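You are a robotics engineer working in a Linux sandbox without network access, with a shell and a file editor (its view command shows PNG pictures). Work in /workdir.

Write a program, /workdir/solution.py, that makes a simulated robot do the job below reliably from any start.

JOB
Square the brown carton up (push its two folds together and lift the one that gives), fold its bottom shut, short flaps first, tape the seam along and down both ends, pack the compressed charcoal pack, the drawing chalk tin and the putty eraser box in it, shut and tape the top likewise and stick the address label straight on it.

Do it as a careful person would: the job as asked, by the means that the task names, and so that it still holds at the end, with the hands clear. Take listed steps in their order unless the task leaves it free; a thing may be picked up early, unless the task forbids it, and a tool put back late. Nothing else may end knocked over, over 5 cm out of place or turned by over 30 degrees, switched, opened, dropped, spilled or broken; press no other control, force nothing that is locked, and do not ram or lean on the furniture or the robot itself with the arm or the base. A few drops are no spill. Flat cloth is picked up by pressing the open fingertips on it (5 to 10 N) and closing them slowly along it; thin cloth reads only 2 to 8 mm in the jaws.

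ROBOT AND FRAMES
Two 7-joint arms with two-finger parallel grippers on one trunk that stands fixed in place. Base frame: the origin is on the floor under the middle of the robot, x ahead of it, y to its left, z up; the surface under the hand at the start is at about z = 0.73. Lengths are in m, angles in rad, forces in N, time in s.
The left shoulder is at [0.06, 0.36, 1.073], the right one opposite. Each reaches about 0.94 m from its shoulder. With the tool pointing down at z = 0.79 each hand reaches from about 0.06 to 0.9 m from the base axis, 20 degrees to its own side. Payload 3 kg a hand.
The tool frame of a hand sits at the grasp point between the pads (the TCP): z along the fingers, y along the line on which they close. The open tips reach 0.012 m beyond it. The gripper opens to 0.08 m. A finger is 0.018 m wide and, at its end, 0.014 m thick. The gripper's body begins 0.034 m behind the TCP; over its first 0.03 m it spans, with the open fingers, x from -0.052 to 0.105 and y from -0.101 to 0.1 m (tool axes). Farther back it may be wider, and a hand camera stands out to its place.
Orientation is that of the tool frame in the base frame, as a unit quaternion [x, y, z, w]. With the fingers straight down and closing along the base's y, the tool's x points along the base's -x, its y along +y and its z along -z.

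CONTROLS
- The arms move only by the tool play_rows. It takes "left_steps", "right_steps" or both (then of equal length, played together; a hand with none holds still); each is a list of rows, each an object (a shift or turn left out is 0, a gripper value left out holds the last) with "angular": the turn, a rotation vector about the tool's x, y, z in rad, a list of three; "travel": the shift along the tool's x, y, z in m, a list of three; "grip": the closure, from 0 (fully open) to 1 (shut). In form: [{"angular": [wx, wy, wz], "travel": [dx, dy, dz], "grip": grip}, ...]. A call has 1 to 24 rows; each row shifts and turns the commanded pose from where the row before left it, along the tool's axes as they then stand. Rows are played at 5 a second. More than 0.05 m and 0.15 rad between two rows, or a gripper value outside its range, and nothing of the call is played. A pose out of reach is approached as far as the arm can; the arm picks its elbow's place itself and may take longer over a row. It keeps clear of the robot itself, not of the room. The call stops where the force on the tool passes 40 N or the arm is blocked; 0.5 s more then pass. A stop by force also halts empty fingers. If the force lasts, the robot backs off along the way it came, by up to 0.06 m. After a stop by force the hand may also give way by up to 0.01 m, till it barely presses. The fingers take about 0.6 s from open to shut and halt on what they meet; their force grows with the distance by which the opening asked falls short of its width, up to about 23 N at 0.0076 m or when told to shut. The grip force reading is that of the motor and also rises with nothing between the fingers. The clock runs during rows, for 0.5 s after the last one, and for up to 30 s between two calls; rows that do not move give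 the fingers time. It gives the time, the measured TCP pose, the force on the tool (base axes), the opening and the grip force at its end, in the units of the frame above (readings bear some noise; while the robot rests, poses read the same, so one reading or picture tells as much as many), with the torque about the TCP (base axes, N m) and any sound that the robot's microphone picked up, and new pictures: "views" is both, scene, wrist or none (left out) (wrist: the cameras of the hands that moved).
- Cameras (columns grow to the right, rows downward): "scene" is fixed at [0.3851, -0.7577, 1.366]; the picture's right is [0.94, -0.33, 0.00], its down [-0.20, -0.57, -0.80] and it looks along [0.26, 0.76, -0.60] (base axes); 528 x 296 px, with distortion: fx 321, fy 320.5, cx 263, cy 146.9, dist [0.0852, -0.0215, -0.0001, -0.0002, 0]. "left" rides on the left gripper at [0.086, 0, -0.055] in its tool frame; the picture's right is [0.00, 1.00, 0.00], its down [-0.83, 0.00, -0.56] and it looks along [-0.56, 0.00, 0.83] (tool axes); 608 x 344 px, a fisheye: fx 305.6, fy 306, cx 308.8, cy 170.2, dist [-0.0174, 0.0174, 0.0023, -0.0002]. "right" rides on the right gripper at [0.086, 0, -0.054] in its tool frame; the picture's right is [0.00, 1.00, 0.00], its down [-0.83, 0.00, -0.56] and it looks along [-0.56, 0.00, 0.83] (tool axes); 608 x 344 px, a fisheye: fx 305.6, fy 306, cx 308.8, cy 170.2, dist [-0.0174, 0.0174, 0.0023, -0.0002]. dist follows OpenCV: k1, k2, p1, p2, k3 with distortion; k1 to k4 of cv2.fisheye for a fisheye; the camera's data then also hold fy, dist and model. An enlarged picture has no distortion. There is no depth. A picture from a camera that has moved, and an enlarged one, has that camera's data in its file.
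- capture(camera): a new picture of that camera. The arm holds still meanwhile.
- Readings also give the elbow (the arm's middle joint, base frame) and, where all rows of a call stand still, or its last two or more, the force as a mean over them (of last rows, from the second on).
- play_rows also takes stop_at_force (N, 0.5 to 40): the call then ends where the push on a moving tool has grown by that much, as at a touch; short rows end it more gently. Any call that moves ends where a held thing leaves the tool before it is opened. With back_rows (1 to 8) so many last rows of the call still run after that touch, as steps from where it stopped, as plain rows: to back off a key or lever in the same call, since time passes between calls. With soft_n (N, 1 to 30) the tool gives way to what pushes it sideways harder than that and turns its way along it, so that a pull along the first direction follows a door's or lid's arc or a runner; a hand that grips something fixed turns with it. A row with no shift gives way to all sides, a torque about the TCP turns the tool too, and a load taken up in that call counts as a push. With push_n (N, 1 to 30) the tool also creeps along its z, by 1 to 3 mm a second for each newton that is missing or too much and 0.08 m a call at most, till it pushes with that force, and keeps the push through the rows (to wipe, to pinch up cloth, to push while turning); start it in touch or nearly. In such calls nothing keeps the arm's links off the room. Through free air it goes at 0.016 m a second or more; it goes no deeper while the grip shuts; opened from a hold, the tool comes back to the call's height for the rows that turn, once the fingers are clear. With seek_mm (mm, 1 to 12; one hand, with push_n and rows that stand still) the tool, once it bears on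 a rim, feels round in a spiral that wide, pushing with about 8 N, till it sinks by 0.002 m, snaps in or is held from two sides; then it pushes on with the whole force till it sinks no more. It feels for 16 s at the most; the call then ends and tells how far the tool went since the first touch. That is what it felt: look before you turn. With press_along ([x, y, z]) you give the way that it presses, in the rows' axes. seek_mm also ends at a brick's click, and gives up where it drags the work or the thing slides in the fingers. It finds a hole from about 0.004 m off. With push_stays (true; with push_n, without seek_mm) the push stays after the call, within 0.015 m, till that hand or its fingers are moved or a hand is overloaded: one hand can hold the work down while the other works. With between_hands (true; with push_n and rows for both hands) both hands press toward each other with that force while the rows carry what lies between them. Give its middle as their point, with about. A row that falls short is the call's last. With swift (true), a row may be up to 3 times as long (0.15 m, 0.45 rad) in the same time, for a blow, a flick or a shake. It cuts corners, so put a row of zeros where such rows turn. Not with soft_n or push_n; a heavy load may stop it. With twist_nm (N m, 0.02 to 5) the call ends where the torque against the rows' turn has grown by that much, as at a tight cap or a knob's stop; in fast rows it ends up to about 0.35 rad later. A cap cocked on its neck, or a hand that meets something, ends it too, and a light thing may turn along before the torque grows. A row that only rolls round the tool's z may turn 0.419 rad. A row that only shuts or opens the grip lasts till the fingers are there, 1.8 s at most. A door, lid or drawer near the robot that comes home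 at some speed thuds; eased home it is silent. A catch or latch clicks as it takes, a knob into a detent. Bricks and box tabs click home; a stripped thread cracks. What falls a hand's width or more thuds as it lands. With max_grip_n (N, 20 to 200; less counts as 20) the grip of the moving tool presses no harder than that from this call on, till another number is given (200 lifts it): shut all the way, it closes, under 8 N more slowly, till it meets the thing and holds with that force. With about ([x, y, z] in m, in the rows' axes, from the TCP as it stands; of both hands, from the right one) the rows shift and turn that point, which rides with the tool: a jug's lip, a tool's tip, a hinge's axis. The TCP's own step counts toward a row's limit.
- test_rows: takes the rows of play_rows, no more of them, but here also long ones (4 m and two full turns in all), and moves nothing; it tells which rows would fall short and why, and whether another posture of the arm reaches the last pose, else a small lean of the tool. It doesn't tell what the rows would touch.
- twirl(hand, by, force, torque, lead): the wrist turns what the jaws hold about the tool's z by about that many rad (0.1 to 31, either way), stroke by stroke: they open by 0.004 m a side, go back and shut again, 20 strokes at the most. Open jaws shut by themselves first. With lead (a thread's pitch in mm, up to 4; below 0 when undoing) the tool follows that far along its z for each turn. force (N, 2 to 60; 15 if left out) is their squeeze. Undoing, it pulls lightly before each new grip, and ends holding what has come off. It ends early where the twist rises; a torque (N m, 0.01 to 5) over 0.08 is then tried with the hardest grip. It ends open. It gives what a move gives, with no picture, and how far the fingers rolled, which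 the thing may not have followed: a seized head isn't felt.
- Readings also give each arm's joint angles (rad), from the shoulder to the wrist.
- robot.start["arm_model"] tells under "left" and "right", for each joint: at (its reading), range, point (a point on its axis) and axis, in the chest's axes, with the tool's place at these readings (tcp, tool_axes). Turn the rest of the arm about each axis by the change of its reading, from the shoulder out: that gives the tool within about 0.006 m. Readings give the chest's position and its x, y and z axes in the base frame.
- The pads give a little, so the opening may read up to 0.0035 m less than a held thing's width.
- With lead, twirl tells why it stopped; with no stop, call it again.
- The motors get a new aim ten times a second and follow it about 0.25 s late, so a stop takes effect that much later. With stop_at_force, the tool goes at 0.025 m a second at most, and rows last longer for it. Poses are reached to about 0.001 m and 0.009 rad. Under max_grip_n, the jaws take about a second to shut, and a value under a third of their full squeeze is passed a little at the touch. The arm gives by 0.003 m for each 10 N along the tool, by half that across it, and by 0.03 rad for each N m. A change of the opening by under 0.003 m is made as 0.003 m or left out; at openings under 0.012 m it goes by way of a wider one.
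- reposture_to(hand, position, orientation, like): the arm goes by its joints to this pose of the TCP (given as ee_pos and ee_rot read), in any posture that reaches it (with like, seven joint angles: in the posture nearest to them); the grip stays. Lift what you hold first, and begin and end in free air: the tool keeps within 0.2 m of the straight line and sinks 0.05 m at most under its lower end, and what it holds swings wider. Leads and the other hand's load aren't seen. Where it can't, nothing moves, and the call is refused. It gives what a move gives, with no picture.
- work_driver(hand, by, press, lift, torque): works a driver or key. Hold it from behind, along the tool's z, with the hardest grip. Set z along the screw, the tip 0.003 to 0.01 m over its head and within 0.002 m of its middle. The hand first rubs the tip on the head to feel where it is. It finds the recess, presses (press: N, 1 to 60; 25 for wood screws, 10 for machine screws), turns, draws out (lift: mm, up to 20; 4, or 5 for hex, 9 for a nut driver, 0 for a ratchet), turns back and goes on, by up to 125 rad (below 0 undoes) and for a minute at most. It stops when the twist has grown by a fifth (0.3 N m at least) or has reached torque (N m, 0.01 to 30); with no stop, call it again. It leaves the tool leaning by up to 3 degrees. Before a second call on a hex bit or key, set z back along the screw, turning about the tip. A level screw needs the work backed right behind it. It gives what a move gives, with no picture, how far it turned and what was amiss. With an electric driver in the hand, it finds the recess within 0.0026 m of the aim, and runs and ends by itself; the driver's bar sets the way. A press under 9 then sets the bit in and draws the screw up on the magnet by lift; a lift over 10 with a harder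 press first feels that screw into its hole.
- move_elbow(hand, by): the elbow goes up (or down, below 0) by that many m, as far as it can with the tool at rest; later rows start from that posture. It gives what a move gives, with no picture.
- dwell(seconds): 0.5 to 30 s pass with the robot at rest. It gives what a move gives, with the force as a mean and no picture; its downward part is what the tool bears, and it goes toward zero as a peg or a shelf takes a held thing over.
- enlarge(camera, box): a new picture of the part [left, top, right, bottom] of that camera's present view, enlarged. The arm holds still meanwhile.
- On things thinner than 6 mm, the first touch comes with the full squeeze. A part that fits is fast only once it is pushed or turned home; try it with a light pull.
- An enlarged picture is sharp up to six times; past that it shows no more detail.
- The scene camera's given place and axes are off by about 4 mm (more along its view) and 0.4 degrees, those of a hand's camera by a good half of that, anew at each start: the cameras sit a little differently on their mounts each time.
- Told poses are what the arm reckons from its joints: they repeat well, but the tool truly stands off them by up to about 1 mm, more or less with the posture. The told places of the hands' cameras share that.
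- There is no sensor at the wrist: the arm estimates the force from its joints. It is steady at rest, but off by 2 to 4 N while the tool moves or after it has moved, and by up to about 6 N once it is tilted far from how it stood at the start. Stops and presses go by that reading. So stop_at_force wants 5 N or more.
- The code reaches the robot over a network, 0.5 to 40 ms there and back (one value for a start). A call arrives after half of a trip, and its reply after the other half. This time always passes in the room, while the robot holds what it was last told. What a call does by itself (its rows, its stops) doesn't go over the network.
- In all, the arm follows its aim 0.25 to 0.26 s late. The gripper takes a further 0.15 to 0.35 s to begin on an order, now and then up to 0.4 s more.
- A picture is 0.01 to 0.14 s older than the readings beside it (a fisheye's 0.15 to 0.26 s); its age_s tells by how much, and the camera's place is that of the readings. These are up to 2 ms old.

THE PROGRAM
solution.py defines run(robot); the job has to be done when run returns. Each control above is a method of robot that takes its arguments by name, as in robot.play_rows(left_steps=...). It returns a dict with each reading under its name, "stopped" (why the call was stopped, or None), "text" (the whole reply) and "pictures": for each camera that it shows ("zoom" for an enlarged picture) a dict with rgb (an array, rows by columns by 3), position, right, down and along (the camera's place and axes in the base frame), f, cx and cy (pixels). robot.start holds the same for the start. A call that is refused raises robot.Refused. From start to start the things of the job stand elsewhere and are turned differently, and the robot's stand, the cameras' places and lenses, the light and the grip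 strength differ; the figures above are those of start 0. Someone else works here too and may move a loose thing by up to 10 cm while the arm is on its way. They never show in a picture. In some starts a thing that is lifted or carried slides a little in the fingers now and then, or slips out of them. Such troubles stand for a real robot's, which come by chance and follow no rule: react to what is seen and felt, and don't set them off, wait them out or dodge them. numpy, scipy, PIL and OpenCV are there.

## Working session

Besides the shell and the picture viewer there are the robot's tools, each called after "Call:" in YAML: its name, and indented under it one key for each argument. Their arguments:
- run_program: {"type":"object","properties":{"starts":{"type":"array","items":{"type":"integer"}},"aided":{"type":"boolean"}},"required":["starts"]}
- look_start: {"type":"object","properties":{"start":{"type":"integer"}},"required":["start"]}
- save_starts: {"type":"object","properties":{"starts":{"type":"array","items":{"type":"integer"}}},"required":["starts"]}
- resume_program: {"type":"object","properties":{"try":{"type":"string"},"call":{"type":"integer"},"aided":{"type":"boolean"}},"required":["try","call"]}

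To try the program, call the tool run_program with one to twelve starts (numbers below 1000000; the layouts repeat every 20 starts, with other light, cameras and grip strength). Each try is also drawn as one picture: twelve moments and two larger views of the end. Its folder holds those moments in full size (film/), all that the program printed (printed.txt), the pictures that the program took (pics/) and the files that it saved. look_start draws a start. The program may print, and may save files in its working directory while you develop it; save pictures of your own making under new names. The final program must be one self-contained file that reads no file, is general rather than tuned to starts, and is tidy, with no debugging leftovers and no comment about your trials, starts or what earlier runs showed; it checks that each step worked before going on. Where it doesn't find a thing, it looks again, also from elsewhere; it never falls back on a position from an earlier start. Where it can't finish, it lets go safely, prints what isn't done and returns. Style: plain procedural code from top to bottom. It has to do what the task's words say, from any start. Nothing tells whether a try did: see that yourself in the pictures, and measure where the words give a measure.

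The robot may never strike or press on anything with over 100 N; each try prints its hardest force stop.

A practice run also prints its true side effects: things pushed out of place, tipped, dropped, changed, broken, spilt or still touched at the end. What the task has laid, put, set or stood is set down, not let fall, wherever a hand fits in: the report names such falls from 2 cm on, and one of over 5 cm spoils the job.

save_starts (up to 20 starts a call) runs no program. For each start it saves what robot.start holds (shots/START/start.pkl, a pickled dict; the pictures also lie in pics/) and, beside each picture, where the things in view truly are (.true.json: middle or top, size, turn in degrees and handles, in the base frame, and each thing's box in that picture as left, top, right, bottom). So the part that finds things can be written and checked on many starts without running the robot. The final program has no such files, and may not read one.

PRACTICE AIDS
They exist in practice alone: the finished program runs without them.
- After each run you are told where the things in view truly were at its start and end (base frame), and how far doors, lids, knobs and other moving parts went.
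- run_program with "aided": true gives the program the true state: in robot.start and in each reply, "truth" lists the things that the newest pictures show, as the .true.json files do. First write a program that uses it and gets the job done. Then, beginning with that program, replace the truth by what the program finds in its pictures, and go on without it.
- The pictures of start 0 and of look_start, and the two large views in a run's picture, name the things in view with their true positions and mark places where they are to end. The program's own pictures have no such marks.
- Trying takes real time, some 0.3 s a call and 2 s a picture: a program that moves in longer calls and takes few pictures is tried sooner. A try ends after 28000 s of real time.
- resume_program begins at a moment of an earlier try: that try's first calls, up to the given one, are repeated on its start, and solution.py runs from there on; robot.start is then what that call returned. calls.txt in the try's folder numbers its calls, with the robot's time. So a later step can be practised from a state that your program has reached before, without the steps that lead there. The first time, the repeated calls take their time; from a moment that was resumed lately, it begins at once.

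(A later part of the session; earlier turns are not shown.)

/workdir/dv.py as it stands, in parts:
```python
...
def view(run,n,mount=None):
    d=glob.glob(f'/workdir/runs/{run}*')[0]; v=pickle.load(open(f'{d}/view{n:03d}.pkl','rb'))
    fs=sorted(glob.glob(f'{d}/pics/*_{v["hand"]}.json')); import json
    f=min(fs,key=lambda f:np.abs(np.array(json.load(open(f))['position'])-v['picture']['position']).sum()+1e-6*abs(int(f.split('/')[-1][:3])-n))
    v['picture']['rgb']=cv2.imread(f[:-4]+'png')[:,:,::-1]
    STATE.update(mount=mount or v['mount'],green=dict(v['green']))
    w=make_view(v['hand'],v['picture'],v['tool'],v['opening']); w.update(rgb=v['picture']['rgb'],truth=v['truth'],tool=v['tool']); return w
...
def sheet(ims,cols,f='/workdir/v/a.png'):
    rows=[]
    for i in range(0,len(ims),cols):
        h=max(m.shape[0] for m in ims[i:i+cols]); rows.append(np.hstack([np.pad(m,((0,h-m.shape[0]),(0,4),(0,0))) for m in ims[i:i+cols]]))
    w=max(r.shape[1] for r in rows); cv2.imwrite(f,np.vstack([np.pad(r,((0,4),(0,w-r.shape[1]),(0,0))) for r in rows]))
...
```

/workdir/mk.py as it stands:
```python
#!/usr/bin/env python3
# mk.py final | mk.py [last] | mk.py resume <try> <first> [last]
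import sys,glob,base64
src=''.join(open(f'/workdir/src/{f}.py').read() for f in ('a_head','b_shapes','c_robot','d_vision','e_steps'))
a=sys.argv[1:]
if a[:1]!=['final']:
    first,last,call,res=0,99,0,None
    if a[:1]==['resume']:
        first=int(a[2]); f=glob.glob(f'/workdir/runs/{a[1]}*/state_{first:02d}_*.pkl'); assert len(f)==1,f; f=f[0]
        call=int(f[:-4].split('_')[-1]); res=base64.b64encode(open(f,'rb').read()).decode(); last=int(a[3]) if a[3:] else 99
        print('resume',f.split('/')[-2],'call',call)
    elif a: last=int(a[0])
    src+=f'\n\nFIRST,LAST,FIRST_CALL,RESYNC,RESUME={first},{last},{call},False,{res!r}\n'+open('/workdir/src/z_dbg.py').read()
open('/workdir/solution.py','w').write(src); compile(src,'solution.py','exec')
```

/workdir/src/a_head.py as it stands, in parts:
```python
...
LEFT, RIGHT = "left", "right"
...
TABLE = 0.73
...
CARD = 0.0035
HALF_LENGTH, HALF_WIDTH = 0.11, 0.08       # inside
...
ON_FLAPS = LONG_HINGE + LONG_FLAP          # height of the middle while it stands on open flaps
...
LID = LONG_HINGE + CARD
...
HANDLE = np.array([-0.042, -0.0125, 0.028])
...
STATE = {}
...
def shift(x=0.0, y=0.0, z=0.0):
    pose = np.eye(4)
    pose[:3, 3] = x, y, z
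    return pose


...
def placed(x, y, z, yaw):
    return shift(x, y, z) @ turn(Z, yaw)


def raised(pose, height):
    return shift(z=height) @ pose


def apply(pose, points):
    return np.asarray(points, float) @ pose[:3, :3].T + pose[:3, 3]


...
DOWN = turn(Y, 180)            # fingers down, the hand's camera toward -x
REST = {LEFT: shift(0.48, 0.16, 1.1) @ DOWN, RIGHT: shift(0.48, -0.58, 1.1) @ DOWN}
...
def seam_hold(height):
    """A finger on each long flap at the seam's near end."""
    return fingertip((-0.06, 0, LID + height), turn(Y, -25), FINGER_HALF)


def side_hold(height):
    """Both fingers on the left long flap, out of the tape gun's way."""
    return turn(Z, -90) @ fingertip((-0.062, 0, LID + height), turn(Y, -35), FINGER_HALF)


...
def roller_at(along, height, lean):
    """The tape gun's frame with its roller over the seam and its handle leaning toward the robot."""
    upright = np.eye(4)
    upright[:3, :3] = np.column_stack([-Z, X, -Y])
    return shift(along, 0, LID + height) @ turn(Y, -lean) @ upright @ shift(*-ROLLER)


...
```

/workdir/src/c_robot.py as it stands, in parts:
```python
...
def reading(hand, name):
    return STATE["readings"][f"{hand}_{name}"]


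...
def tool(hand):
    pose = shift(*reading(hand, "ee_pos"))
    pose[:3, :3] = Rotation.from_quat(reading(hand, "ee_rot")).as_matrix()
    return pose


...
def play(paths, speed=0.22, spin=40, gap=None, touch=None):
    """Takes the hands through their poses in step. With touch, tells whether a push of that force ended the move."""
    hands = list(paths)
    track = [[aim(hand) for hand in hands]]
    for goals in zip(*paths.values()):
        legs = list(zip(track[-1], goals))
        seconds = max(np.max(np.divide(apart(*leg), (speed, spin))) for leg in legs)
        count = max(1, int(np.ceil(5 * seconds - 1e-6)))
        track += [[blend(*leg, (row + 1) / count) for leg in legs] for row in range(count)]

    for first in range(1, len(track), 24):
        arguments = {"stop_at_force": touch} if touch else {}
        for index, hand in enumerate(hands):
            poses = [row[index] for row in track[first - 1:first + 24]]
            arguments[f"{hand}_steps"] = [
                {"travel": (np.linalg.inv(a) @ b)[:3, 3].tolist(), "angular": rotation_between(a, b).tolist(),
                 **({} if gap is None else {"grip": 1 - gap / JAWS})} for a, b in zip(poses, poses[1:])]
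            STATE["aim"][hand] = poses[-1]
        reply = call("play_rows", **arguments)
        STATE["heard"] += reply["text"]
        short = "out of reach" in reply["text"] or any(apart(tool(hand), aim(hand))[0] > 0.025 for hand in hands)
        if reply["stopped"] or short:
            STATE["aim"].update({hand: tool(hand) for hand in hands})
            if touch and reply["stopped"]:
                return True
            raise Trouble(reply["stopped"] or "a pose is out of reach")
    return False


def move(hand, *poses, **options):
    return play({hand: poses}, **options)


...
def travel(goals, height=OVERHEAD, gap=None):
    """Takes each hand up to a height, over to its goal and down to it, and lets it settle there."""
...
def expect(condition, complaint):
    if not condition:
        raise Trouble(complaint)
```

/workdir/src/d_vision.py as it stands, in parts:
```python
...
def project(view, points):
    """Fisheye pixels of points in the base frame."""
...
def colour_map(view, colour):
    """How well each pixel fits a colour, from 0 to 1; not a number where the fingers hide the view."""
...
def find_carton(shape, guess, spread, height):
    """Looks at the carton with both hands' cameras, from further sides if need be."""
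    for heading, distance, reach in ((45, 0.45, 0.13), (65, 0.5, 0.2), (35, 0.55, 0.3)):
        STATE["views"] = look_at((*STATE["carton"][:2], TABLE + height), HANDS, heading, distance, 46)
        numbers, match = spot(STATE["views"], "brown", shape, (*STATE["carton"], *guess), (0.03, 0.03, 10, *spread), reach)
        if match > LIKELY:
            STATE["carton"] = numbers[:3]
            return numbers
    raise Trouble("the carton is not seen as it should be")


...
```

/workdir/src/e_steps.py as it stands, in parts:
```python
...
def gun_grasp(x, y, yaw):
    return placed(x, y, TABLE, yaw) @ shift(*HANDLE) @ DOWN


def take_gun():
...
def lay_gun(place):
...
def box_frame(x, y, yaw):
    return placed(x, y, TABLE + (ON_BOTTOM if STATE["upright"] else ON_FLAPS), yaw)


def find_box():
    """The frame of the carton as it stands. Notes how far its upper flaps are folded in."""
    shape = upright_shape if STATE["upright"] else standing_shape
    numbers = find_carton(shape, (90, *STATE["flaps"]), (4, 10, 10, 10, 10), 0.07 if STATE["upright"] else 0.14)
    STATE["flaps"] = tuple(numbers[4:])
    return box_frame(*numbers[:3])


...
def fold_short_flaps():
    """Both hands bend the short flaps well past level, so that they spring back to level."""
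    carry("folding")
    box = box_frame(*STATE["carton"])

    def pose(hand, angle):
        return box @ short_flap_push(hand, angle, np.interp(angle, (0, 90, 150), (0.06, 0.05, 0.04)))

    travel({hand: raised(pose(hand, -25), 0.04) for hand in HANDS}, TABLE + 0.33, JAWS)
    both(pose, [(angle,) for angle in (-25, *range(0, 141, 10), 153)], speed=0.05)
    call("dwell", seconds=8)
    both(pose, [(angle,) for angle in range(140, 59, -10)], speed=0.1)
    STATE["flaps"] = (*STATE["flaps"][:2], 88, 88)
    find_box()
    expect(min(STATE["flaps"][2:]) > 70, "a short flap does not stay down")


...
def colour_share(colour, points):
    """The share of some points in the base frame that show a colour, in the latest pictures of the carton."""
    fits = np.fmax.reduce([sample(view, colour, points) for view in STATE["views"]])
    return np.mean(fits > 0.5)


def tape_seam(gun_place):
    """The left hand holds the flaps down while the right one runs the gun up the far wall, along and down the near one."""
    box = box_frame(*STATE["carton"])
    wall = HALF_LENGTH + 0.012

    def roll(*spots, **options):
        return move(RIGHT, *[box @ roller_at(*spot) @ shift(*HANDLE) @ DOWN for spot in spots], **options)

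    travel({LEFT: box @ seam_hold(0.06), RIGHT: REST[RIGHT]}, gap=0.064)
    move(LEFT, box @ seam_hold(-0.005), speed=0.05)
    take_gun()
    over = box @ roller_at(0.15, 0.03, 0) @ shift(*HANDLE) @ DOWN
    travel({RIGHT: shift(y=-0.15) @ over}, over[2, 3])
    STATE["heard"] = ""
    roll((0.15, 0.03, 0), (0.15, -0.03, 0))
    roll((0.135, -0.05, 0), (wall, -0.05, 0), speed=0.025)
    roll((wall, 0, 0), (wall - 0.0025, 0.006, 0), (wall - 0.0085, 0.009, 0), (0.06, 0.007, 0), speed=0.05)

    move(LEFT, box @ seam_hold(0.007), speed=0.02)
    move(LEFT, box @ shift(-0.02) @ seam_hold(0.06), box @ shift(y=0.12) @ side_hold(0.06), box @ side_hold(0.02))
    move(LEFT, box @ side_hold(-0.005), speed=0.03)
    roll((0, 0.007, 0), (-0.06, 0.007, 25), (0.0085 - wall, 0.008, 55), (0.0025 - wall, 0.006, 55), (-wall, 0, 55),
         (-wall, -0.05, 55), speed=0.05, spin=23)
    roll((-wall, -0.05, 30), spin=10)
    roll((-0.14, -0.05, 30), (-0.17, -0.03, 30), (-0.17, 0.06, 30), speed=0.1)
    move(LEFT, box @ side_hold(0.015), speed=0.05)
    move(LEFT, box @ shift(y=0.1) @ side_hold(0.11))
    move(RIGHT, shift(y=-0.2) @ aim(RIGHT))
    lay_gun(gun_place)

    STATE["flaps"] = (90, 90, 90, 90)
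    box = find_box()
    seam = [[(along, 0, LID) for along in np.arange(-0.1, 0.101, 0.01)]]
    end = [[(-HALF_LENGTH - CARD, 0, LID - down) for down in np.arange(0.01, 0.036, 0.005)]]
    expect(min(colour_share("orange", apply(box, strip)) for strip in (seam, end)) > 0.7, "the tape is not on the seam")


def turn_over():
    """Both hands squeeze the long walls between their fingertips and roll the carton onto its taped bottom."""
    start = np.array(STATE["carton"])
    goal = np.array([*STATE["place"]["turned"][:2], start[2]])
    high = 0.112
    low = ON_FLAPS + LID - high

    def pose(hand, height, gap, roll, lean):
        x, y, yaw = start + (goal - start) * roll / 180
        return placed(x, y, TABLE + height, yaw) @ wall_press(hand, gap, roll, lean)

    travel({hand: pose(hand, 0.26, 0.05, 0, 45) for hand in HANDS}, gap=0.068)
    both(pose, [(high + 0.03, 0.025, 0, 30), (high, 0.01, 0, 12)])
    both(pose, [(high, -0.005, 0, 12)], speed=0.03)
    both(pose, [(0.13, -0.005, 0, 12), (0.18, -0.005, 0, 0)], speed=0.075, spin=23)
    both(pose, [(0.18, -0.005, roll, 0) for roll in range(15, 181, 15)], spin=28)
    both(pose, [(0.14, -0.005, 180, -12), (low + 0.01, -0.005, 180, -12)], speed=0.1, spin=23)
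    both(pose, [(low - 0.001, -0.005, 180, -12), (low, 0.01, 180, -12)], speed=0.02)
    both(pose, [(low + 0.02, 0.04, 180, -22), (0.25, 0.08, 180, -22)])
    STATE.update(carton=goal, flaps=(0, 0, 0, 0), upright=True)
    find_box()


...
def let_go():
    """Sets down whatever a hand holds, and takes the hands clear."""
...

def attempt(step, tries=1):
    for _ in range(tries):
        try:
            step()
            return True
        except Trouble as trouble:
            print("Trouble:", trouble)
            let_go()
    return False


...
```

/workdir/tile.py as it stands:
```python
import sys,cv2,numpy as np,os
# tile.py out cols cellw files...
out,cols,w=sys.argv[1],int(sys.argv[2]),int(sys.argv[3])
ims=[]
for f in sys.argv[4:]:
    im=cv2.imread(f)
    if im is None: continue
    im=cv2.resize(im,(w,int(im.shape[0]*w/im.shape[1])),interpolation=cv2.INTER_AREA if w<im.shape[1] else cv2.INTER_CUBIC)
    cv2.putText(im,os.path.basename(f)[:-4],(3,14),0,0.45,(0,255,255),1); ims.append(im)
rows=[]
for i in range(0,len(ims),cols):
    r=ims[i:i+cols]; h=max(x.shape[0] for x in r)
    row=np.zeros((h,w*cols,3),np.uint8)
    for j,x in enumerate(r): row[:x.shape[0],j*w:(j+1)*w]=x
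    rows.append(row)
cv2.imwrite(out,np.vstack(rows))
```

```bash
cd /workdir && python3 - <<'EOF'
import re
p='src/e_steps.py'; s=open(p).read()
a=s.index('def tape_seam(gun_place):'); b=s.index('def turn_over():')
s=s[:a]+'''def tape_seam(gun_place):
    """The left hand holds the flaps down while the right one runs the gun up the far wall, along and down the near one."""
    box = find_box()
    wall = HALF_LENGTH + 0.012
    beside = gun_grasp(box[0, 3] + 0.04, box[1, 3] - 0.28, 0)

    def gun_pose(along, height, lean, aside=0.0):
        return box @ shift(y=-aside) @ roller_at(along, height, lean) @ shift(*HANDLE) @ DOWN

    def roll(*spots, **options):
        return move(RIGHT, *[gun_pose(*spot) for spot in spots], **options)

    travel({LEFT: box @ seam_hold(0.06), RIGHT: REST[RIGHT]}, gap=0.064)
    move(LEFT, box @ seam_hold(-0.005), speed=0.05)
    take_gun()
    move(RIGHT, raised(beside, 0.02), raised(beside, 0.08), gun_pose(0.02, 0.03, 0, 0.2))
    roll((0.08, 0.03, 0, 0.12), (0.145, 0.03, 0), (0.145, -0.03, 0))
    STATE["heard"] = ""
    roll((0.135, -0.05, 0), (wall, -0.05, 0), speed=0.025)
    roll((wall, 0, 0), (wall - 0.001, 0.007, 0), (wall - 0.005, 0.0115, 0), (0.1105, 0.012, 0), (0.1, 0.009, 0),
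         (0.09, 0.007, 0), (0.06, 0.007, 0), speed=0.04)
    expect(reading(RIGHT, "opening") < 0.024, "the tape gun has twisted in the jaws")

    move(LEFT, box @ seam_hold(0.007), speed=0.02)
    move(LEFT, box @ shift(-0.02) @ seam_hold(0.06), box @ shift(y=0.12) @ side_hold(0.06), box @ side_hold(0.02))
    move(LEFT, box @ side_hold(-0.005), speed=0.03)
    roll((0, 0.007, 0), (-0.06, 0.007, 25), (0.0085 - wall, 0.008, 55), (0.0025 - wall, 0.006, 55), (-wall, 0, 55),
         (-wall, -0.05, 55), speed=0.05, spin=23)
    roll((-wall, -0.05, 30), spin=10)
    roll((-0.14, -0.05, 30), (-0.17, -0.03, 30), (-0.17, 0.06, 30), speed=0.1)
    move(LEFT, box @ side_hold(0.015), speed=0.05)
    move(LEFT, box @ shift(y=0.1) @ side_hold(0.11))
    move(RIGHT, gun_pose(-0.17, 0.06, 30, 0.2), raised(beside, 0.15), raised(beside, 0.02))
    lay_gun(gun_place)

    STATE["flaps"] = (90, 90, 90, 90)
    box = find_box()
    seam = [[(along, 0, LID) for along in np.arange(-0.1, 0.101, 0.01)]]
    end = [[(-HALF_LENGTH - CARD, 0, LID - down) for down in np.arange(0.01, 0.036, 0.005)]]
    expect(min(colour_share("orange", apply(box, strip)) for strip in (seam, end)) > 0.7, "the tape is not on the seam")


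'''+s[b:]
s=s.replace('''    box = find_box()
    wall = HALF_LENGTH + 0.012''','''    box = box_frame(*STATE["carton"])
    wall = HALF_LENGTH + 0.012''')
s=s.replace('''def attempt(step, tries=1):
    for _ in range(tries):
        try:
            step()
            return True
        except Trouble as trouble:
            print("Trouble:", trouble)
            let_go()
    return False''','''def attempt(step, tries=2):
    for _ in range(tries):
        try:
            step()
            return True
        except Trouble as trouble:
            print("Trouble:", trouble)
            try:
                let_go()
            except Trouble as trouble:
                print("Trouble while letting go:", trouble)
    return False''')
open(p,'w').write(s)
p='src/c_robot.py'; s=open(p).read()
s=s.replace('''            if touch and reply["stopped"]:
                return True
''','''            if "left the tool" in reply["text"]:
                note_loss(hands)
            elif touch and reply["stopped"]:
                return True
''')
s=s.replace('''def move(hand, *poses''','''def note_loss(hands):
    """Whatever the hands held is to be looked for under them."""
    for hand in hands:
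        name, STATE["held"][hand] = STATE["held"][hand], None
        if name:
            STATE[name] = (*tool(hand)[:2, 3], STATE[name][2])


def move(hand, *poses''')
open(p,'w').write(s)
p='src/d_vision.py'; s=open(p).read()
s=s.replace('((45, 0.45, 0.13), (65, 0.5, 0.2), (35, 0.55, 0.3))','((45, 0.45, 0.13), (65, 0.5, 0.2), (55, 0.42, 0.3))')
open(p,'w').write(s)
EOF
python3 mk.py; echo built
```

```text
built
```

Call:
run_program:
  starts: [14,6]
  aided: true

```text
start 14: the program ran to its end; ended at 340 s after 158 calls; force stops 0; side effects: none; picture: runs/063_start14/film.png
truly, at the start (base frame, m): brown carton middle [0.643, -0.105, 0.732], turned -90.0 degrees; compressed charcoal pack middle [0.626, 0.267, 0.76], turned -90.0 degrees; brown carton inside top [0.603, -0.105, 0.813], turned -90.0 degrees; drawing chalk tin middle [0.536, 0.282, 0.759], turned -90.0 degrees; putty eraser box middle [0.546, 0.167, 0.765], turned 0.0 degrees; address label middle [0.76, 0.14, 0.805], turned -90.0 degrees; order board middle [0.581, 0.237, 0.746], turned -90.0 degrees; brown carton front bottom flap middle [0.557, -0.105, 0.732], turned to 0.0 degrees (shut 90.0, open 0.0); brown carton left bottom flap middle [0.561, -0.075, 0.738], turned to 0.0 degrees (shut 90.0, open 0.0); brown carton left wall middle [0.643, -0.075, 0.738], turned to 2.0 degrees (shut 90.0, open 0.0); brown carton back bottom flap middle [0.557, -0.265, 0.741], turned to 0.0 degrees (shut 90.0, open 0.0); brown carton back wall middle [0.643, -0.265, 0.741], turned to 178.0 degrees (shut 90.0, open 0.0); brown carton right bottom flap middle [0.561, -0.295, 0.735], turned to -0.0 degrees (shut 90.0, open 0.0); brown carton right wall middle [0.643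, -0.295, 0.735], turned to 2.0 degrees (shut 90.0, open 0.0); brown carton left top flap middle [0.725, -0.075, 0.738], turned to 0.0 degrees (shut 90.0, open 0.0); brown carton front top flap middle [0.729, -0.105, 0.732], turned to 0.0 degrees (shut 90.0, open 0.0)
truly, at the end (base frame, m): brown carton middle [0.634, -0.25, 0.856], turned 3.0 degrees; compressed charcoal pack middle [0.626, 0.267, 0.76], turned -90.0 degrees; brown carton inside top [0.631, -0.169, 0.896], turned 3.0 degrees; drawing chalk tin middle [0.536, 0.282, 0.759], turned -90.0 degrees; putty eraser box middle [0.546, 0.167, 0.765], turned 0.0 degrees; address label middle [0.76, 0.14, 0.805], turned -90.0 degrees; brown carton back wall middle [0.628, -0.087, 0.856], turned to 90.2 degrees (shut 90.0, open 0.0); brown carton back bottom flap middle [0.629, -0.127, 0.902], turned to 90.1 degrees (shut 90.0, open 0.0); order board middle [0.581, 0.237, 0.746], turned -90.0 degrees; brown carton left bottom flap middle [0.56, -0.172, 0.898], turned to 89.8 degrees (shut 90.0, open 0.0); red tape gun middle [0.662, -0.655, 0.759], turned 0.0 degrees; brown carton left wall middle [0.519, -0.173, 0.856], turned to 89.8 degrees (shut 90.0, open 0.0); brown carton back top flap middle [0.628, -0.087, 0.77], turned to 0.2 degrees (shut 90.0, open 0.0); brown carton front bottom flap middle [0.633, -0.21, 0.902], turned to 90.1 degrees (shut 90.0, open 0.0)
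truly, parts that move: brown carton front bottom flap turns from 90 (shut) to 0 (open) degrees: 0 at the start, 0 to 90.3 on the way, 90.1 at the end; brown carton left bottom flap turns from 90 (shut) to 0 (open) degrees: 0 at the start, 0 to 137.3 on the way, 89.8 at the end; brown carton left wall turns from 90 (shut) to 0 (open) degrees: 2 at the start, 2 to 135 on the way, 89.8 at the end; brown carton back bottom flap turns from 90 (shut) to 0 (open) degrees: 0 at the start, -2.3 to 90.3 on the way, 90.1 at the end; brown carton back wall turns from 90 (shut) to 0 (open) degrees: 178 at the start, 45 to 178 on the way, 90.2 at the end; brown carton right bottom flap turns from 90 (shut) to 0 (open) degrees: -0 at the start, -0 to 150.4 on the way, 90.4 at the end; brown carton right wall turns from 90 (shut) to 0 (open) degrees: 2 at the start, 2 to 135 on the way, 89.8 at the end; brown carton left top flap turns from 90 (shut) to 0 (open) degrees: 0 at the start, 0 to 0 on the way, -0 at the end
find the carton  #0 t0
  fit 2 brown flat q0.76 (0.640 -0.186 -90.3) 
  fit 5 brown flat q0.89 (0.642 -0.183 -90.3) err -1.4 1.9 -0.3 
  fit 2 brown flat q1.00 (0.643 -0.185 -90.0) err 0.2 -0.5 0.0 
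  mounts [[0.8, 2.1, 0.6, -0.0, -0.0, -0.2], [1.2, -0.9, -5.5, -0.1, -0.1, -0.4]]
  places {'flat': (0.63, -0.21), 'folding': (0.59, -0.16), 'taping': (0.62, -0.17), 'turned': (0.62, -0.22), 'aside': (0.665, -0.66)}
== 1 put the tape gun aside  #9 t12
  fit 12 red gun_ q1.00 (0.678 -0.498 10.6) err 2.7 2.3 0.6 
== 2 lay the flat carton out  #20 t34
  fit 22 brown flat q1.00 (0.643 -0.185 -90.0) err 0.0 -0.4 -0.0 
  fit 29 brown flat q1.00 (0.632 -0.208 -89.7) err 0.6 -0.4 0.3 
== 3 square the carton up  #30 t51
  fit 49 brown lyin q0.94 (0.632 -0.177 -89.3) [92] err -0.3 0.0 -0.3 lw=92
== 4 stand the carton on end  #50 t95
  fit 52 brown lyin q0.94 (0.632 -0.177 -89.3) [92] err -0.5 -0.3 -0.3 lw=92
  fit 64 brown stan q0.92 (0.588 -0.155 -40.0) [87  2  1  1  1] err -0.3 0.7 -0.0 lw=87
== 5 fold the bottom's short flaps  #65 t122
  fit 67 brown stan q0.94 (0.588 -0.155 -40.0) [87  1  1  1  1] err -0.2 0.8 0.0 lw=87
  fit 75 brown stan q0.93 (0.586 -0.153 -40.6) [ 90   1   1 120  88] err -0.3 0.5 0.4 lbf=82 lw=90 rbf=91
== 6 fold the bottom's long flaps  #76 t150
  fit 78 brown stan q0.92 (0.585 -0.153 -40.6) [ 90   1   1 120  88] err -0.5 0.4 0.4 lbf=82 lw=90 rbf=91
  fit 87 brown stan q0.92 (0.624 -0.170 0.6) [ 88   1   3 120  88] err 0.1 -1.0 0.6 lbf=82 lw=88 rbf=91
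  fit 95 brown stan q0.90 (0.626 -0.169 0.7) [90 53 54 88 88] err -0.4 -0.3 -0.3 bbf=53 fbf=53 lbf=87 lw=90 rbf=90
== 7 tape the bottom  #96 t192
  fit 100 red gun_ q1.00 (0.665 -0.657 0.3) 
   #109 tape_seam:907 heard: rip
   #112 roll:894 heard: rip, rip, rip, rip
   #113 roll:894 heard: rip
   #114 roll:894 heard: snap
  fit 124 brown stan q0.99 (0.626 -0.169 1.0) [ 90  96 118 108  90] err -0.6 0.3 0.0 bbf=90 fbf=90 lbf=90 lw=90 rbf=90
Trouble: the tape is not on the seam
  fit 131 red gun_ q1.00 (0.666 -0.658 0.5) 
   #143 roll:894 heard: rip, rip, rip
   #144 roll:894 heard: rip
   #145 roll:894 heard: snap
  fit 155 brown stan q0.99 (0.630 -0.168 2.6) [ 90 117 118 107  90] err -0.9 0.2 -0.4 bbf=90 fbf=90 lbf=90 lw=90 rbf=90
Trouble: the tape is not on the seam
Not done: tape the bottom; turn the carton over; open the top; pack the charcoal pack; pack the chalk tin; pack the eraser box; fold the top's short flaps; fold the top's long flaps; tape the top; stick the label on
end #158 t340 cpu 8

start 6: the program ran to its end; ended at 123 s after 64 calls; force stops 0; side effects: none; picture: runs/063_start6/film.png
truly, at the start (base frame, m): brown carton middle [0.562, -0.218, 0.732], turned -10.0 degrees; compressed charcoal pack middle [0.501, 0.088, 0.76], turned 84.0 degrees; brown carton inside top [0.555, -0.257, 0.813], turned -10.0 degrees; drawing chalk tin middle [0.589, 0.064, 0.759], turned 84.0 degrees; putty eraser box middle [0.59, 0.179, 0.765], turned 174.0 degrees; address label middle [0.724, 0.109, 0.805], turned -96.0 degrees; order board middle [0.548, 0.113, 0.746], turned 84.0 degrees; brown carton left bottom flap middle [0.518, -0.294, 0.738], turned to 0.0 degrees (shut 90.0, open 0.0); brown carton left wall middle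 [0.532, -0.213, 0.738], turned to 2.0 degrees (shut 90.0, open 0.0); brown carton front bottom flap middle [0.547, -0.303, 0.732], turned to 0.0 degrees (shut 90.0, open 0.0); label feeder middle [0.75, 0.106, 0.767], turned -96.0 degrees; brown carton left top flap middle [0.546, -0.132, 0.738], turned to 0.0 degrees (shut 90.0, open 0.0); brown carton front top flap middle [0.576, -0.133, 0.732], turned to 0.0 degrees (shut 90.0, open 0.0); brown carton back bottom flap middle [0.705, -0.33, 0.741], turned to 0.0 degrees (shut 90.0, open 0.0); brown carton back wall middle [0.719, -0.245, 0.741], turned to 178.0 degrees (shut 90.0, open 0.0)
truly, at the end (base frame, m): brown carton middle [0.624, -0.281, 0.732], turned -86.0 degrees; compressed charcoal pack middle [0.501, 0.088, 0.76], turned 84.0 degrees; drawing chalk tin middle [0.589, 0.064, 0.759], turned 84.0 degrees; putty eraser box middle [0.59, 0.179, 0.765], turned 174.0 degrees; address label middle [0.724, 0.109, 0.805], turned -96.0 degrees; brown carton back bottom flap middle [0.537, -0.281, 0.895], turned to 0.0 degrees (shut 90.0, open 0.0); brown carton back wall middle [0.623, -0.276, 0.895], turned to 87.9 degrees (shut 90.0, open 0.0); brown carton left bottom flap middle [0.534, -0.172, 0.814], turned to 0.0 degrees (shut 90.0, open 0.0); brown carton right bottom flap middle [0.548, -0.395, 0.814], turned to 0.0 degrees (shut 90.0, open 0.0); brown carton back top flap middle [0.71, -0.27, 0.895], turned to 0.0 degrees (shut 90.0, open 0.0); brown carton left wall middle [0.617, -0.167, 0.814], turned to 92.1 degrees (shut 90.0, open 0.0); brown carton right wall middle [0.631, -0.39, 0.814], turned to 92.1 degrees (shut 90.0, open 0.0); brown carton front bottom flap middle [0.538, -0.287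, 0.732], turned to 0.1 degrees (shut 90.0, open 0.0); brown carton left top flap middle [0.699, -0.162, 0.814], turned to 0.0 degrees (shut 90.0, open 0.0); brown carton right top flap middle [0.713, -0.385, 0.814], turned to 0.0 degrees (shut 90.0, open 0.0); brown carton front top flap middle [0.71, -0.276, 0.732], turned to 0.1 degrees (shut 90.0, open 0.0)
truly, parts that move: brown carton left bottom flap turns from 90 (shut) to 0 (open) degrees: 0 at the start, 0 to 0 on the way, 0 at the end; brown carton left wall turns from 90 (shut) to 0 (open) degrees: 2 at the start, 2 to 135 on the way, 92.1 at the end; brown carton front bottom flap turns from 90 (shut) to 0 (open) degrees: 0 at the start, 0 to 0.1 on the way, 0.1 at the end; brown carton left top flap turns from 90 (shut) to 0 (open) degrees: 0 at the start, 0 to 0 on the way, 0 at the end; brown carton front top flap turns from 90 (shut) to 0 (open) degrees: 0 at the start, 0 to 0.1 on the way, 0.1 at the end; brown carton back bottom flap turns from 90 (shut) to 0 (open) degrees: 0 at the start, 0 to 0 on the way, 0 at the end; brown carton back wall turns from 90 (shut) to 0 (open) degrees: 178 at the start, 45 to 178 on the way, 87.9 at the end; brown carton back top flap turns from 90 (shut) to 0 (open) degrees: 0 at the start, 0 to 0 on the way, 0 at the end
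== 0 find the carton  #0 t0
  fit 2 brown flat q0.76 (0.638 -0.234 -9.8) err -2.8 -2.4 0.2 
  fit 5 brown flat q0.78 (0.641 -0.235 -10.0) err 0.6 -3.1 0.0 
  fit 5 brown flat q0.78 (0.641 -0.235 -10.0) err 0.6 -3.1 0.0 
  fit 2 brown flat q1.00 (0.640 -0.233 -9.8) 
  mounts [[0.2, 1.4, 6.8, 0.2, 0.0, -0.2], [2.0, -4.2, -0.8, -0.6, 0.1, 0.2]]
  places {'flat': (0.62, -0.31), 'folding': (0.59, -0.16), 'taping': (0.62, -0.215), 'turned': (0.57, -0.29), 'aside': (0.615, -0.73)}
== 1 put the tape gun aside  #9 t12
  fit 12 red gun_ q1.00 (0.644 -0.552 -7.9) err -0.8 0.3 0.1 
  fit 14 red gun_ q1.00 (0.644 -0.553 -8.0) err -0.6 -0.1 0.0 
== 2 lay the flat carton out  #22 t37
  fit 24 brown flat q1.00 (0.640 -0.233 -9.8) err -1.2 -1.2 0.2 
  fit 31 brown flat q1.00 (0.624 -0.313 -86.5) err -0.7 -1.9 -0.5 
== 3 square the carton up  #32 t58
  fit 51 brown lyin q0.93 (0.623 -0.283 -86.5) [92] err -1.0 -1.9 -0.5 lw=92
== 4 stand the carton on end  #52 t102
  fit 54 brown lyin q0.93 (0.623 -0.283 -86.5) [92] err -1.0 -1.9 -0.5 lw=92
   #57 travel:357 left hand out of reach, approached as far as the arm can: row 12 (row 12: the arm would meet the other arm; short by 0.008 m and 0.07 rad)
Trouble: a pose is out of reach
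   #58 let_go:1066 left hand out of reach, approached as far as the arm can: row 1 (row 1: the arm would meet the other arm; short by 0.015 m and 0.0 rad)
Trouble while letting go: a pose is out of reach
  fit 60 brown lyin q0.93 (0.623 -0.283 -86.6) [92] err -0.9 -1.9 -0.6 lw=92
   #63 travel:357 left hand out of reach, approached as far as the arm can: row 12 (row 12: the arm would meet the other arm; short by 0.008 m and 0.07 rad)
Trouble: a pose is out of reach
   #64 let_go:1066 left hand out of reach, approached as far as the arm can: row 1 (row 1: the arm would meet the other arm; short by 0.015 m and 0.0 rad)
Trouble while letting go: a pose is out of reach
Not done: stand the carton on end; fold the bottom's short flaps; fold the bottom's long flaps; tape the bottom; turn the carton over; open the top; pack the charcoal pack; pack the chalk tin; pack the eraser box; fold the top's short flaps; fold the top's long flaps; tape the top; stick the label on
end #64 t123 cpu 6
```

```bash
cd /workdir && sed -n '101,122p' runs/063_start14/log.txt | cut -c1-230; sed -n '55,58p' runs/063_start6/log.txt | cut -c1-250; python3 - <<'EOF'
exec(open('dv.py').read())
vs=[view('063_start14',n) for n in (124,125)]
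ims=[]
for v in vs:
    ims.append(np.ascontiguousarray(v['rgb'][:,:,::-1])); ims.append(np.dstack([(np.nan_to_num(colour_map(v,'orange'),nan=0.4)*255).astype(np.uint8)]*3))
sheet(ims,2)
box=placed(0.626,-0.169,TABLE+ON_FLAPS,1)
for v in vs:
  for P in ([(a,0,LID) for a in np.arange(-0.1,0.101,0.04)],[(-HALF_LENGTH-CARD,0,LID-d) for d in np.arange(0.01,0.06,0.01)],[(a,0.05,LID) for a in (-0.05,0.05)],[(-HALF_LENGTH-CARD,0.05,LID-0.03)]):
    u=project(v,apply(box,P)).round().astype(int); print([ (round(float(v['red'][b,a]),2),round(float(v['blue'][b,a]),2)) for a,b in u])
EOF
```

```text
101 t203 play take_gun:677<tape_seam:898 | R[0.6237, -0.6703, 0.8126] F[-0.8, 0.7, 1.1] o0.0560 | bbf=88 fbf=88 lbf=90 lw=90 rbf=90 c[0.627, -0.252, 0.856] y1 t90 | 
102 t206 play take_gun:678<tape_seam:898 | R[0.6237, -0.6694, 0.7581] F[-1.0, 1.3, 1.3] o0.0560 | bbf=88 fbf=88 lbf=90 lw=90 rbf=90 c[0.627, -0.252, 0.856] y1 t90 | 
103 t207 play set_jaws:338<take_gun:679 | R[0.6234, -0.6698, 0.7581] F[2.6, -0.3, 4.2] o0.0220 | bbf=88 fbf=88 lbf=90 lw=90 rbf=90 c[0.627, -0.252, 0.856] y1 t90 | 
104 t208 play take_gun:681<tape_seam:898 | R[0.6233, -0.6692, 0.7768] F[0.0, 1.4, -4.4] o0.0220 | bbf=88 fbf=88 lbf=90 lw=90 rbf=90 c[0.627, -0.252, 0.856] y1 t90 | 
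105 t213 play tape_seam:899<<module>:74 | R[0.6819, -0.3654, 1.12] F[-2.0, -0.5, -3.1] o0.0220 | bbf=88 fbf=87 lbf=90 lw=90 rbf=90 c[0.627, -0.251, 0.856] y1 t90 | 
106 t215 play roll:894<tape_seam:900 | R[0.8049, -0.1636, 1.0599] F[-3.8, 2.8, -0.8] o0.0220 | bbf=88 fbf=88 lbf=90 lw=90 rbf=90 c[0.627, -0.251, 0.856] y1 t90 | 
107 t218 play roll:894<tape_seam:902 | R[0.7818, -0.1642, 1.0397] F[1.6, 0.0, -1.0] o0.0220 | bbf=88 fbf=88 lbf=90 lw=90 rbf=90 c[0.626, -0.251, 0.856] y1 t90 | 
108 t222 play roll:894<tape_seam:903 | R[0.7192, -0.1643, 1.0966] F[-0.7, 0.7, 0.1] o0.0220 | bbf=90 fbf=90 lbf=90 lw=90 rbf=90 c[0.626, -0.251, 0.856] y1 t90 | 
109 t223 play tape_seam:907<<module>:74 | L[0.569, -0.1702, 0.9283] F[0.1, -1.0, -0.2] o0.0640 | bbf=89 fbf=89 lbf=90 lw=90 rbf=90 c[0.627, -0.251, 0.856] y1 t90 | heard: rip
110 t227 play tape_seam:908<<module>:74 | L[0.6247, -0.1083, 0.9404] F[0.7, 0.0, 1.1] o0.0640 | bbf=89 fbf=89 lbf=90 lw=90 rbf=90 c[0.627, -0.251, 0.856] y1 t90 | 
111 t228 play tape_seam:909<<module>:74 | L[0.6251, -0.1077, 0.9195] F[-2.3, 1.0, 10.0] o0.0640 | bbf=89 fbf=89 lbf=90 lw=90 rbf=90 c[0.627, -0.251, 0.856] y1 t90 | 
112 t234 play roll:894<tape_seam:910 | R[0.4903, -0.1671, 1.0859] F[-3.9, 1.9, 5.0] o0.0220 | bbf=90 fbf=90 lbf=90 lw=90 rbf=90 c[0.626, -0.251, 0.856] y1 t90 | heard: rip, rip, rip, rip
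113 t238 play roll:894<tape_seam:910 | R[0.3721, -0.1689, 0.9892] F[-2.5, 2.3, -0.8] o0.0220 | bbf=90 fbf=90 lbf=90 lw=90 rbf=90 c[0.627, -0.252, 0.856] y1 t90 | heard: rip
114 t241 play roll:894<tape_seam:912 | R[0.4403, -0.1673, 1.0323] F[-8.9, -0.5, -1.9] o0.0220 | bbf=90 fbf=90 lbf=90 lw=90 rbf=90 c[0.629, -0.251, 0.856] y1 t90 | heard: snap
115 t243 play roll:894<tape_seam:913 | R[0.3924, -0.1683, 1.1426] F[-2.2, 1.0, -1.7] o0.0220 | bbf=90 fbf=90 lbf=90 lw=90 rbf=90 c[0.629, -0.251, 0.856] y1 t90 | 
116 t244 play tape_seam:914<<module>:74 | L[0.6249, -0.1079, 0.9357] F[0.8, -0.3, -1.0] o0.0640 | bbf=90 fbf=90 lbf=90 lw=90 rbf=90 c[0.628, -0.251, 0.856] y1 t90 | 
117 t246 play tape_seam:915<<module>:74 | L[0.6231, -0.0079, 1.0302] F[1.3, -0.4, -0.4] o0.0640 | bbf=90 fbf=90 lbf=90 lw=90 rbf=90 c[0.628, -0.251, 0.856] y1 t90 | 
118 t251 play tape_seam:916<<module>:74 | R[0.6236, -0.4621, 0.7786] F[-2.5, 1.8, -4.0] o0.0220 | bbf=90 fbf=90 lbf=90 lw=90 rbf=90 c[0.628, -0.251, 0.856] y1 t90 | 
119 t253 play travel:357<lay_gun:686 | R[0.6226, -0.6726, 0.7773] F[1.1, 2.2, -3.9] o0.0220 | bbf=90 fbf=90 lbf=90 lw=90 rbf=90 c[0.628, -0.251, 0.856] y1 t90 | 
120 t254 play lay_gun:687<tape_seam:917 | R[0.6239, -0.6731, 0.7583] F[-1.1, 0.3, 1.6] o0.0220 | bbf=90 fbf=90 lbf=90 lw=90 rbf=90 c[0.628, -0.251, 0.856] y1 t90 | 
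121 t256 play set_jaws:338<lay_gun:688 | R[0.6231, -0.6726, 0.757] F[-0.5, 0.9, 1.4] o0.0560 | bbf=90 fbf=90 lbf=90 lw=90 rbf=90 c[0.628, -0.251, 0.856] y1 t90 | 
122 t257 play lay_gun:691<tape_seam:917 | R[0.6229, -0.6722, 0.9285] F[-1.5, 0.3, -0.4] o0.0560 | bbf=90 fbf=90 lbf=90 lw=90 rbf=90 c[0.628, -0.251, 0.856] y1 t90 | 
55 t0 capt pictures:554<look_at:561 |  | lw=92 c[0.624, -0.281, 0.732] y-86 t0 | taken
56 t108 play travel:357<rest:364 | R[0.4809, -0.5803, 1.0989] F[1.6, -1.8, -0.2] o0.0501 | lw=92 c[0.624, -0.281, 0.732] y-86 t0 | 
57 t111 play travel:357<stand_up:783 | L[0.4621, -0.2672, 1.05] F[-0.8, -1.8, -4.0] o0.0560 | lw=92 c[0.624, -0.281, 0.732] y-86 t0 | left hand out of reach, approached as far as the arm can: row 12 (row 12: the arm would meet the other arm; short by
58 t112 play let_go:1066<<module>:74 | L[0.4623, -0.2669, 1.0495] F[-0.7, -1.7, -3.7] o0.0560 R[0.4807, -0.5801, 1.1139] F[1.0, -1.0, -0.1] o0.0501 | lw=92 c[0.624, -0.281, 0.732] y-86 t0 | left hand out of reach, approached as far as the arm can: ro
[(0.37, -0.89), (0.37, -0.88), (0.37, -0.9), (0.38, -0.93), (0.37, -0.93), (0.12, -0.23)]
[(0.19, -0.34), (0.18, -0.33), (0.18, -0.33), (0.19, -0.33), (0.19, -0.33)]
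[(0.16, -0.31), (0.16, -0.32)]
[(0.18, -0.34)]
[(0.37, -0.88), (0.38, -0.91), (0.38, -0.94), (0.38, -0.95), (0.39, -0.95), (0.16, -0.27)]
[(0.19, -0.34), (0.19, -0.33), (0.19, -0.34), (0.18, -0.33), (0.19, -0.33)]
[(0.17, -0.3), (0.17, -0.31)]
[(0.18, -0.34)]
```

View /workdir/v/a.png

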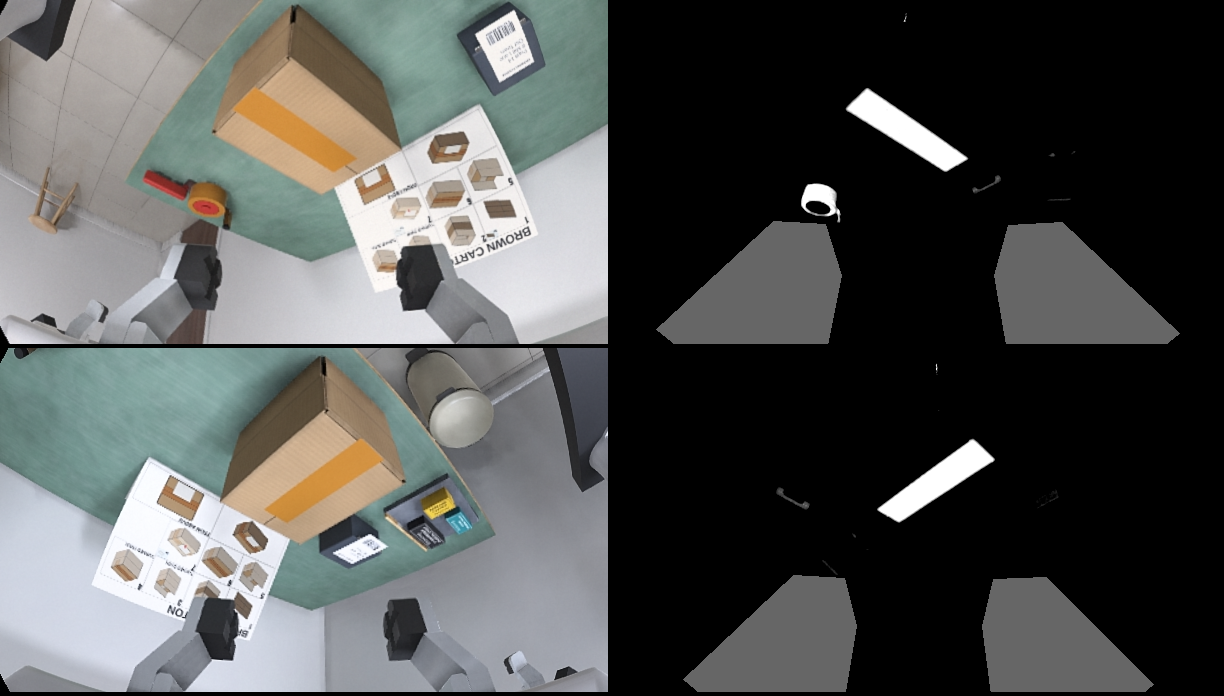

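```bash
cd /workdir && ls -d runs/04[0-3]* runs/05[01]*; d=$(ls -d runs/051*); awk '/^def job/,0' $d/solution.py | head -70; cat $d/printed.txt | tail -60 | cut -c1-200; ls $d
```

```text
runs/040_start14
runs/041_start14
runs/042_start14
runs/043_start14
runs/050_start14
runs/051_start14
def job():
    S['hush']=1
    c=V(0.618,-0.182,0.777); u=V(-1,0,0)
    tape(c,u)
    move(R_,V(0.3,-0.55,1.05),DOWN)
    sshot('taped',c,0.17)
    move(L,V(0.6,0.1,1.0),DOWN)
    lab=V(0.76,0.14,0.805)
    sshot('lab0',lab,0.12)
    move(L,*look_pose(lab-V(0.04,0,0.01),0.2,0,35*D)); shot('lab1',L)
    move(L,*look_pose(lab-V(0.04,0,0.01),0.22,-70*D,30*D)); shot('lab2',L); shot('lab3',L,(200,80,420,260))
    move(L,V(0.6,0.1,1.0),DOWN)
  ST held t=423 btf=87 ftf=86 ltf=90 rtf=90 ([0.619, -0.264, 0.777], 180.0, 90)
   F [1.2, -0.7, 10.1] M [0.04, 0.28, 0.16] op 0.0628 0.0 q [1.447, 0.932, -0.679, 1.634, 0.342, 0.482, 0.777]
  ST gun t=437 btf=88 ftf=88 ltf=90 rtf=90 ([0.619, -0.264, 0.777], 180.0, 90)
   F [0.0, 2.2, -2.6] M [0.02, -0.66, -0.17] op 0.022 35.1 q [0.082, 0.923, -0.176, 1.36, 1.662, 1.681, 0.859]
TEXT ['heard: rip']
  ST half t=442 btf=90 ftf=90 ltf=90 rtf=90 ([0.618, -0.264, 0.777], 180.0, 90)
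   F [-0.2, 1.3, 7.0] M [-0.01, 0.06, -0.13] op 0.022 35.2 q [0.122, 0.632, -0.202, 1.703, 1.63, 1.684, 0.824]
  ST side t=450 btf=90 ftf=90 ltf=90 rtf=90 ([0.618, -0.264, 0.777], 180.0, 90)
   F [0.7, 0.9, 7.6] M [-0.06, 0.09, 0.09] op 0.0636 0.1 q [0.18, 0.866, 0.567, 1.689, 0.298, 0.367, -1.332]
TEXT ['heard: rip, rip, rip, rip']
TEXT ['heard: rip, rip']
  ST end t=459 btf=90 ftf=90 ltf=90 rtf=90 ([0.618, -0.264, 0.777], 180.0, 90)
   F [-5.1, 1.8, -0.9] M [-0.48, 0.46, -0.14] op 0.022 34.7 q [0.113, 0.225, -0.195, 2.761, 1.499, 1.627, -0.785]
TEXT ['heard: snap']
  ST taped t=466 btf=90 ftf=90 ltf=90 rtf=90 ([0.62, -0.263, 0.777], 180.0, 90)
calls.txt
film
film.png
lab0.pkl
lab0.png
lab1.pkl
lab1.png
lab2.pkl
lab2.png
lab3.pkl
lab3.png
pics
printed.txt
scene.pkl
scene.png
solution.py
taped.pkl
taped.png
```

```bash
cd /workdir && awk '/^def tape/,/^def job/' runs/051_start14/solution.py | head -50; awk '/^def job/,0' runs/041_start14/solution.py | head -50; ls runs/041_start14 runs/054_start14 runs/046_start14
```

```text
def tape(c,u):
    """c: middle of the walls; the shut face is on top"""
    top=c+0.049*UP
    g=lambda a,z,b:gun_hand(top+a*u+z*UP,u,b*D,GRASP)
    play({R_:[(V(0.5,-0.5,1.05),DOWN)],L:[(V(0.55,-0.1,1.05),DOWN)]})
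    play({L:[straddle(c,u,0.06,-0.1),straddle(c,u,0.06,-0.05)]},{L:0.2})
    move(L,*straddle(c,u,0.06,0.005),v=0.01); state('held'); fm(L)
    move(R_,V(0.5,-0.68,1.0),DOWN); S['gun']=(V(0.634,-0.696,TZ)+Rz(10*D)@V(0,-0.0047,0),Rz(10*D))
    take_gun(*S['gun'])
    play({R_:[(V(0.6,-0.55,1.05),DOWN),lifted(g(-0.15,0.03,0),V(0,-0.15,0.0)),g(-0.15,0.03,0),g(-0.15,-0.03,0)]}); state('gun')
    play({R_:[g(-0.135,-0.05,0),g(-0.122,-0.05,0)]},v=0.005); fm(R_)
    play({R_:[g(-0.122,0,0),g(-0.1195,0.006,0),g(-0.1135,0.009,0),g(-0.06,0.007,0)]},v=0.01); state('half'); fm(R_)
    shift(L,0.012*UP,v=0.004)
    play({L:[straddle(c,u,0.08,-0.06),lifted(side_hold(c,u,0.0,-0.06),0.12*np.cross(u,UP)),side_hold(c,u,0.0,-0.02)]}); move(L,*side_hold(c,u,0,0.005),v=0.006); state('side'); fm(L)
    play({R_:[g(0,0.007,0),g(0.06,0.007,25),g(0.1135,0.008,55),g(0.1195,0.006,55),g(0.122,0,55),g(0.122,-0.05,55)]},v=0.01,w=0.08); state('end'); fm(R_)
    for b in (45,38,30): play({R_:[g(0.122,-0.05,b)]},w=0.04)
    play({R_:[g(0.14,-0.05,30),g(0.17,-0.03,30),g(0.17,0.06,30)]},v=0.02); state('taped')
    shift(L,0.02*UP,v=0.01); shift(L,V(0,0.1,0.1))
    play({R_:[(V(0.5,-0.5,1.0),DOWN)]}); lay_gun(*S['gun'])
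def job():
def job():
    S['hush']=1
    c=V(0.617,-0.18,0.856); u=V(-1,0,0); w=V(0,1,0)
    g=lambda a,z,b:gun_hand(c+a*u+(0.049+z)*UP,u,b*D,GRASP)
    off=pose(R_)[0]-g(-0.09,0.009,0)[0]; S['cmd'][R_]=g(-0.09,0.009,0)
    move(R_,*g(-0.06,0.007,0),v=0.008); state(); print(force(L),force(R_))
    shift(L,0.012*UP,v=0.004); state('left off'); print(force(L),force(R_))
    play({L:[straddle(c,u,0.08,-0.06),lifted(side_hold(c,u,0.0,-0.06),0.12*w),side_hold(c,u,0.0,-0.02)]}); state()
    shot('l',L)
    move(L,*side_hold(c,u,0.0,0.005),v=0.005); state('side'); print(force(L),force(R_))
    for a,z,b in ((0,0.007,0),(0.06,0.007,25),(0.1135,0.008,55),(0.1195,0.006,55),(0.122,0,55),(0.122,-0.025,55),(0.122,-0.05,55),(0.122,-0.05,45),(0.122,-0.05,38),(0.122,-0.05,30),(0.14,-0.05,30),(0.17,-0.02,30)):
        move(R_,*g(a,z,b),v=0.01,w=0.07); state((a,z,b)); print(force(L),force(R_))
        if (a,z,b) in ((0.06,0.007,25),(0.122,-0.05,55)): sshot('s%d'%b,c+V(0,0,0.05),0.2)
    play({R_:[g(0.17,0.05,30),lifted(g(0.1,0.05,0),-0.3*w)]})
    shift(L,0.1*UP+0.1*w); state()
    sshot('s',c+V(0,0,0.05),0.2); shot('l2',L)
runs/041_start14:
calls.txt
film
film.png
l.pkl
l.png
l2.pkl
l2.png
pics
printed.txt
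s.pkl
s.png
s25.pkl
s25.png
s55.pkl
s55.png
scene.pkl
scene.png
solution.py

runs/046_start14:
calls.txt
film
film.png
pics
printed.txt
s.pkl
s.png
scene.pkl
scene.png
solution.py

runs/054_start14:
a.pkl
a.png
b.pkl
b.png
c.pkl
c.png
calls.txt
d.pkl
d.png
e.pkl
e.png
film
film.png
pics
printed.txt
scene.pkl
scene.png
solution.py
```

```bash
cd /workdir && python3 tile.py v/a.png 3 520 runs/041_start14/s25.png runs/041_start14/s55.png runs/041_start14/s.png runs/041_start14/l.png runs/041_start14/l2.png runs/051_start14/taped.png
```

```text
(no output)
```

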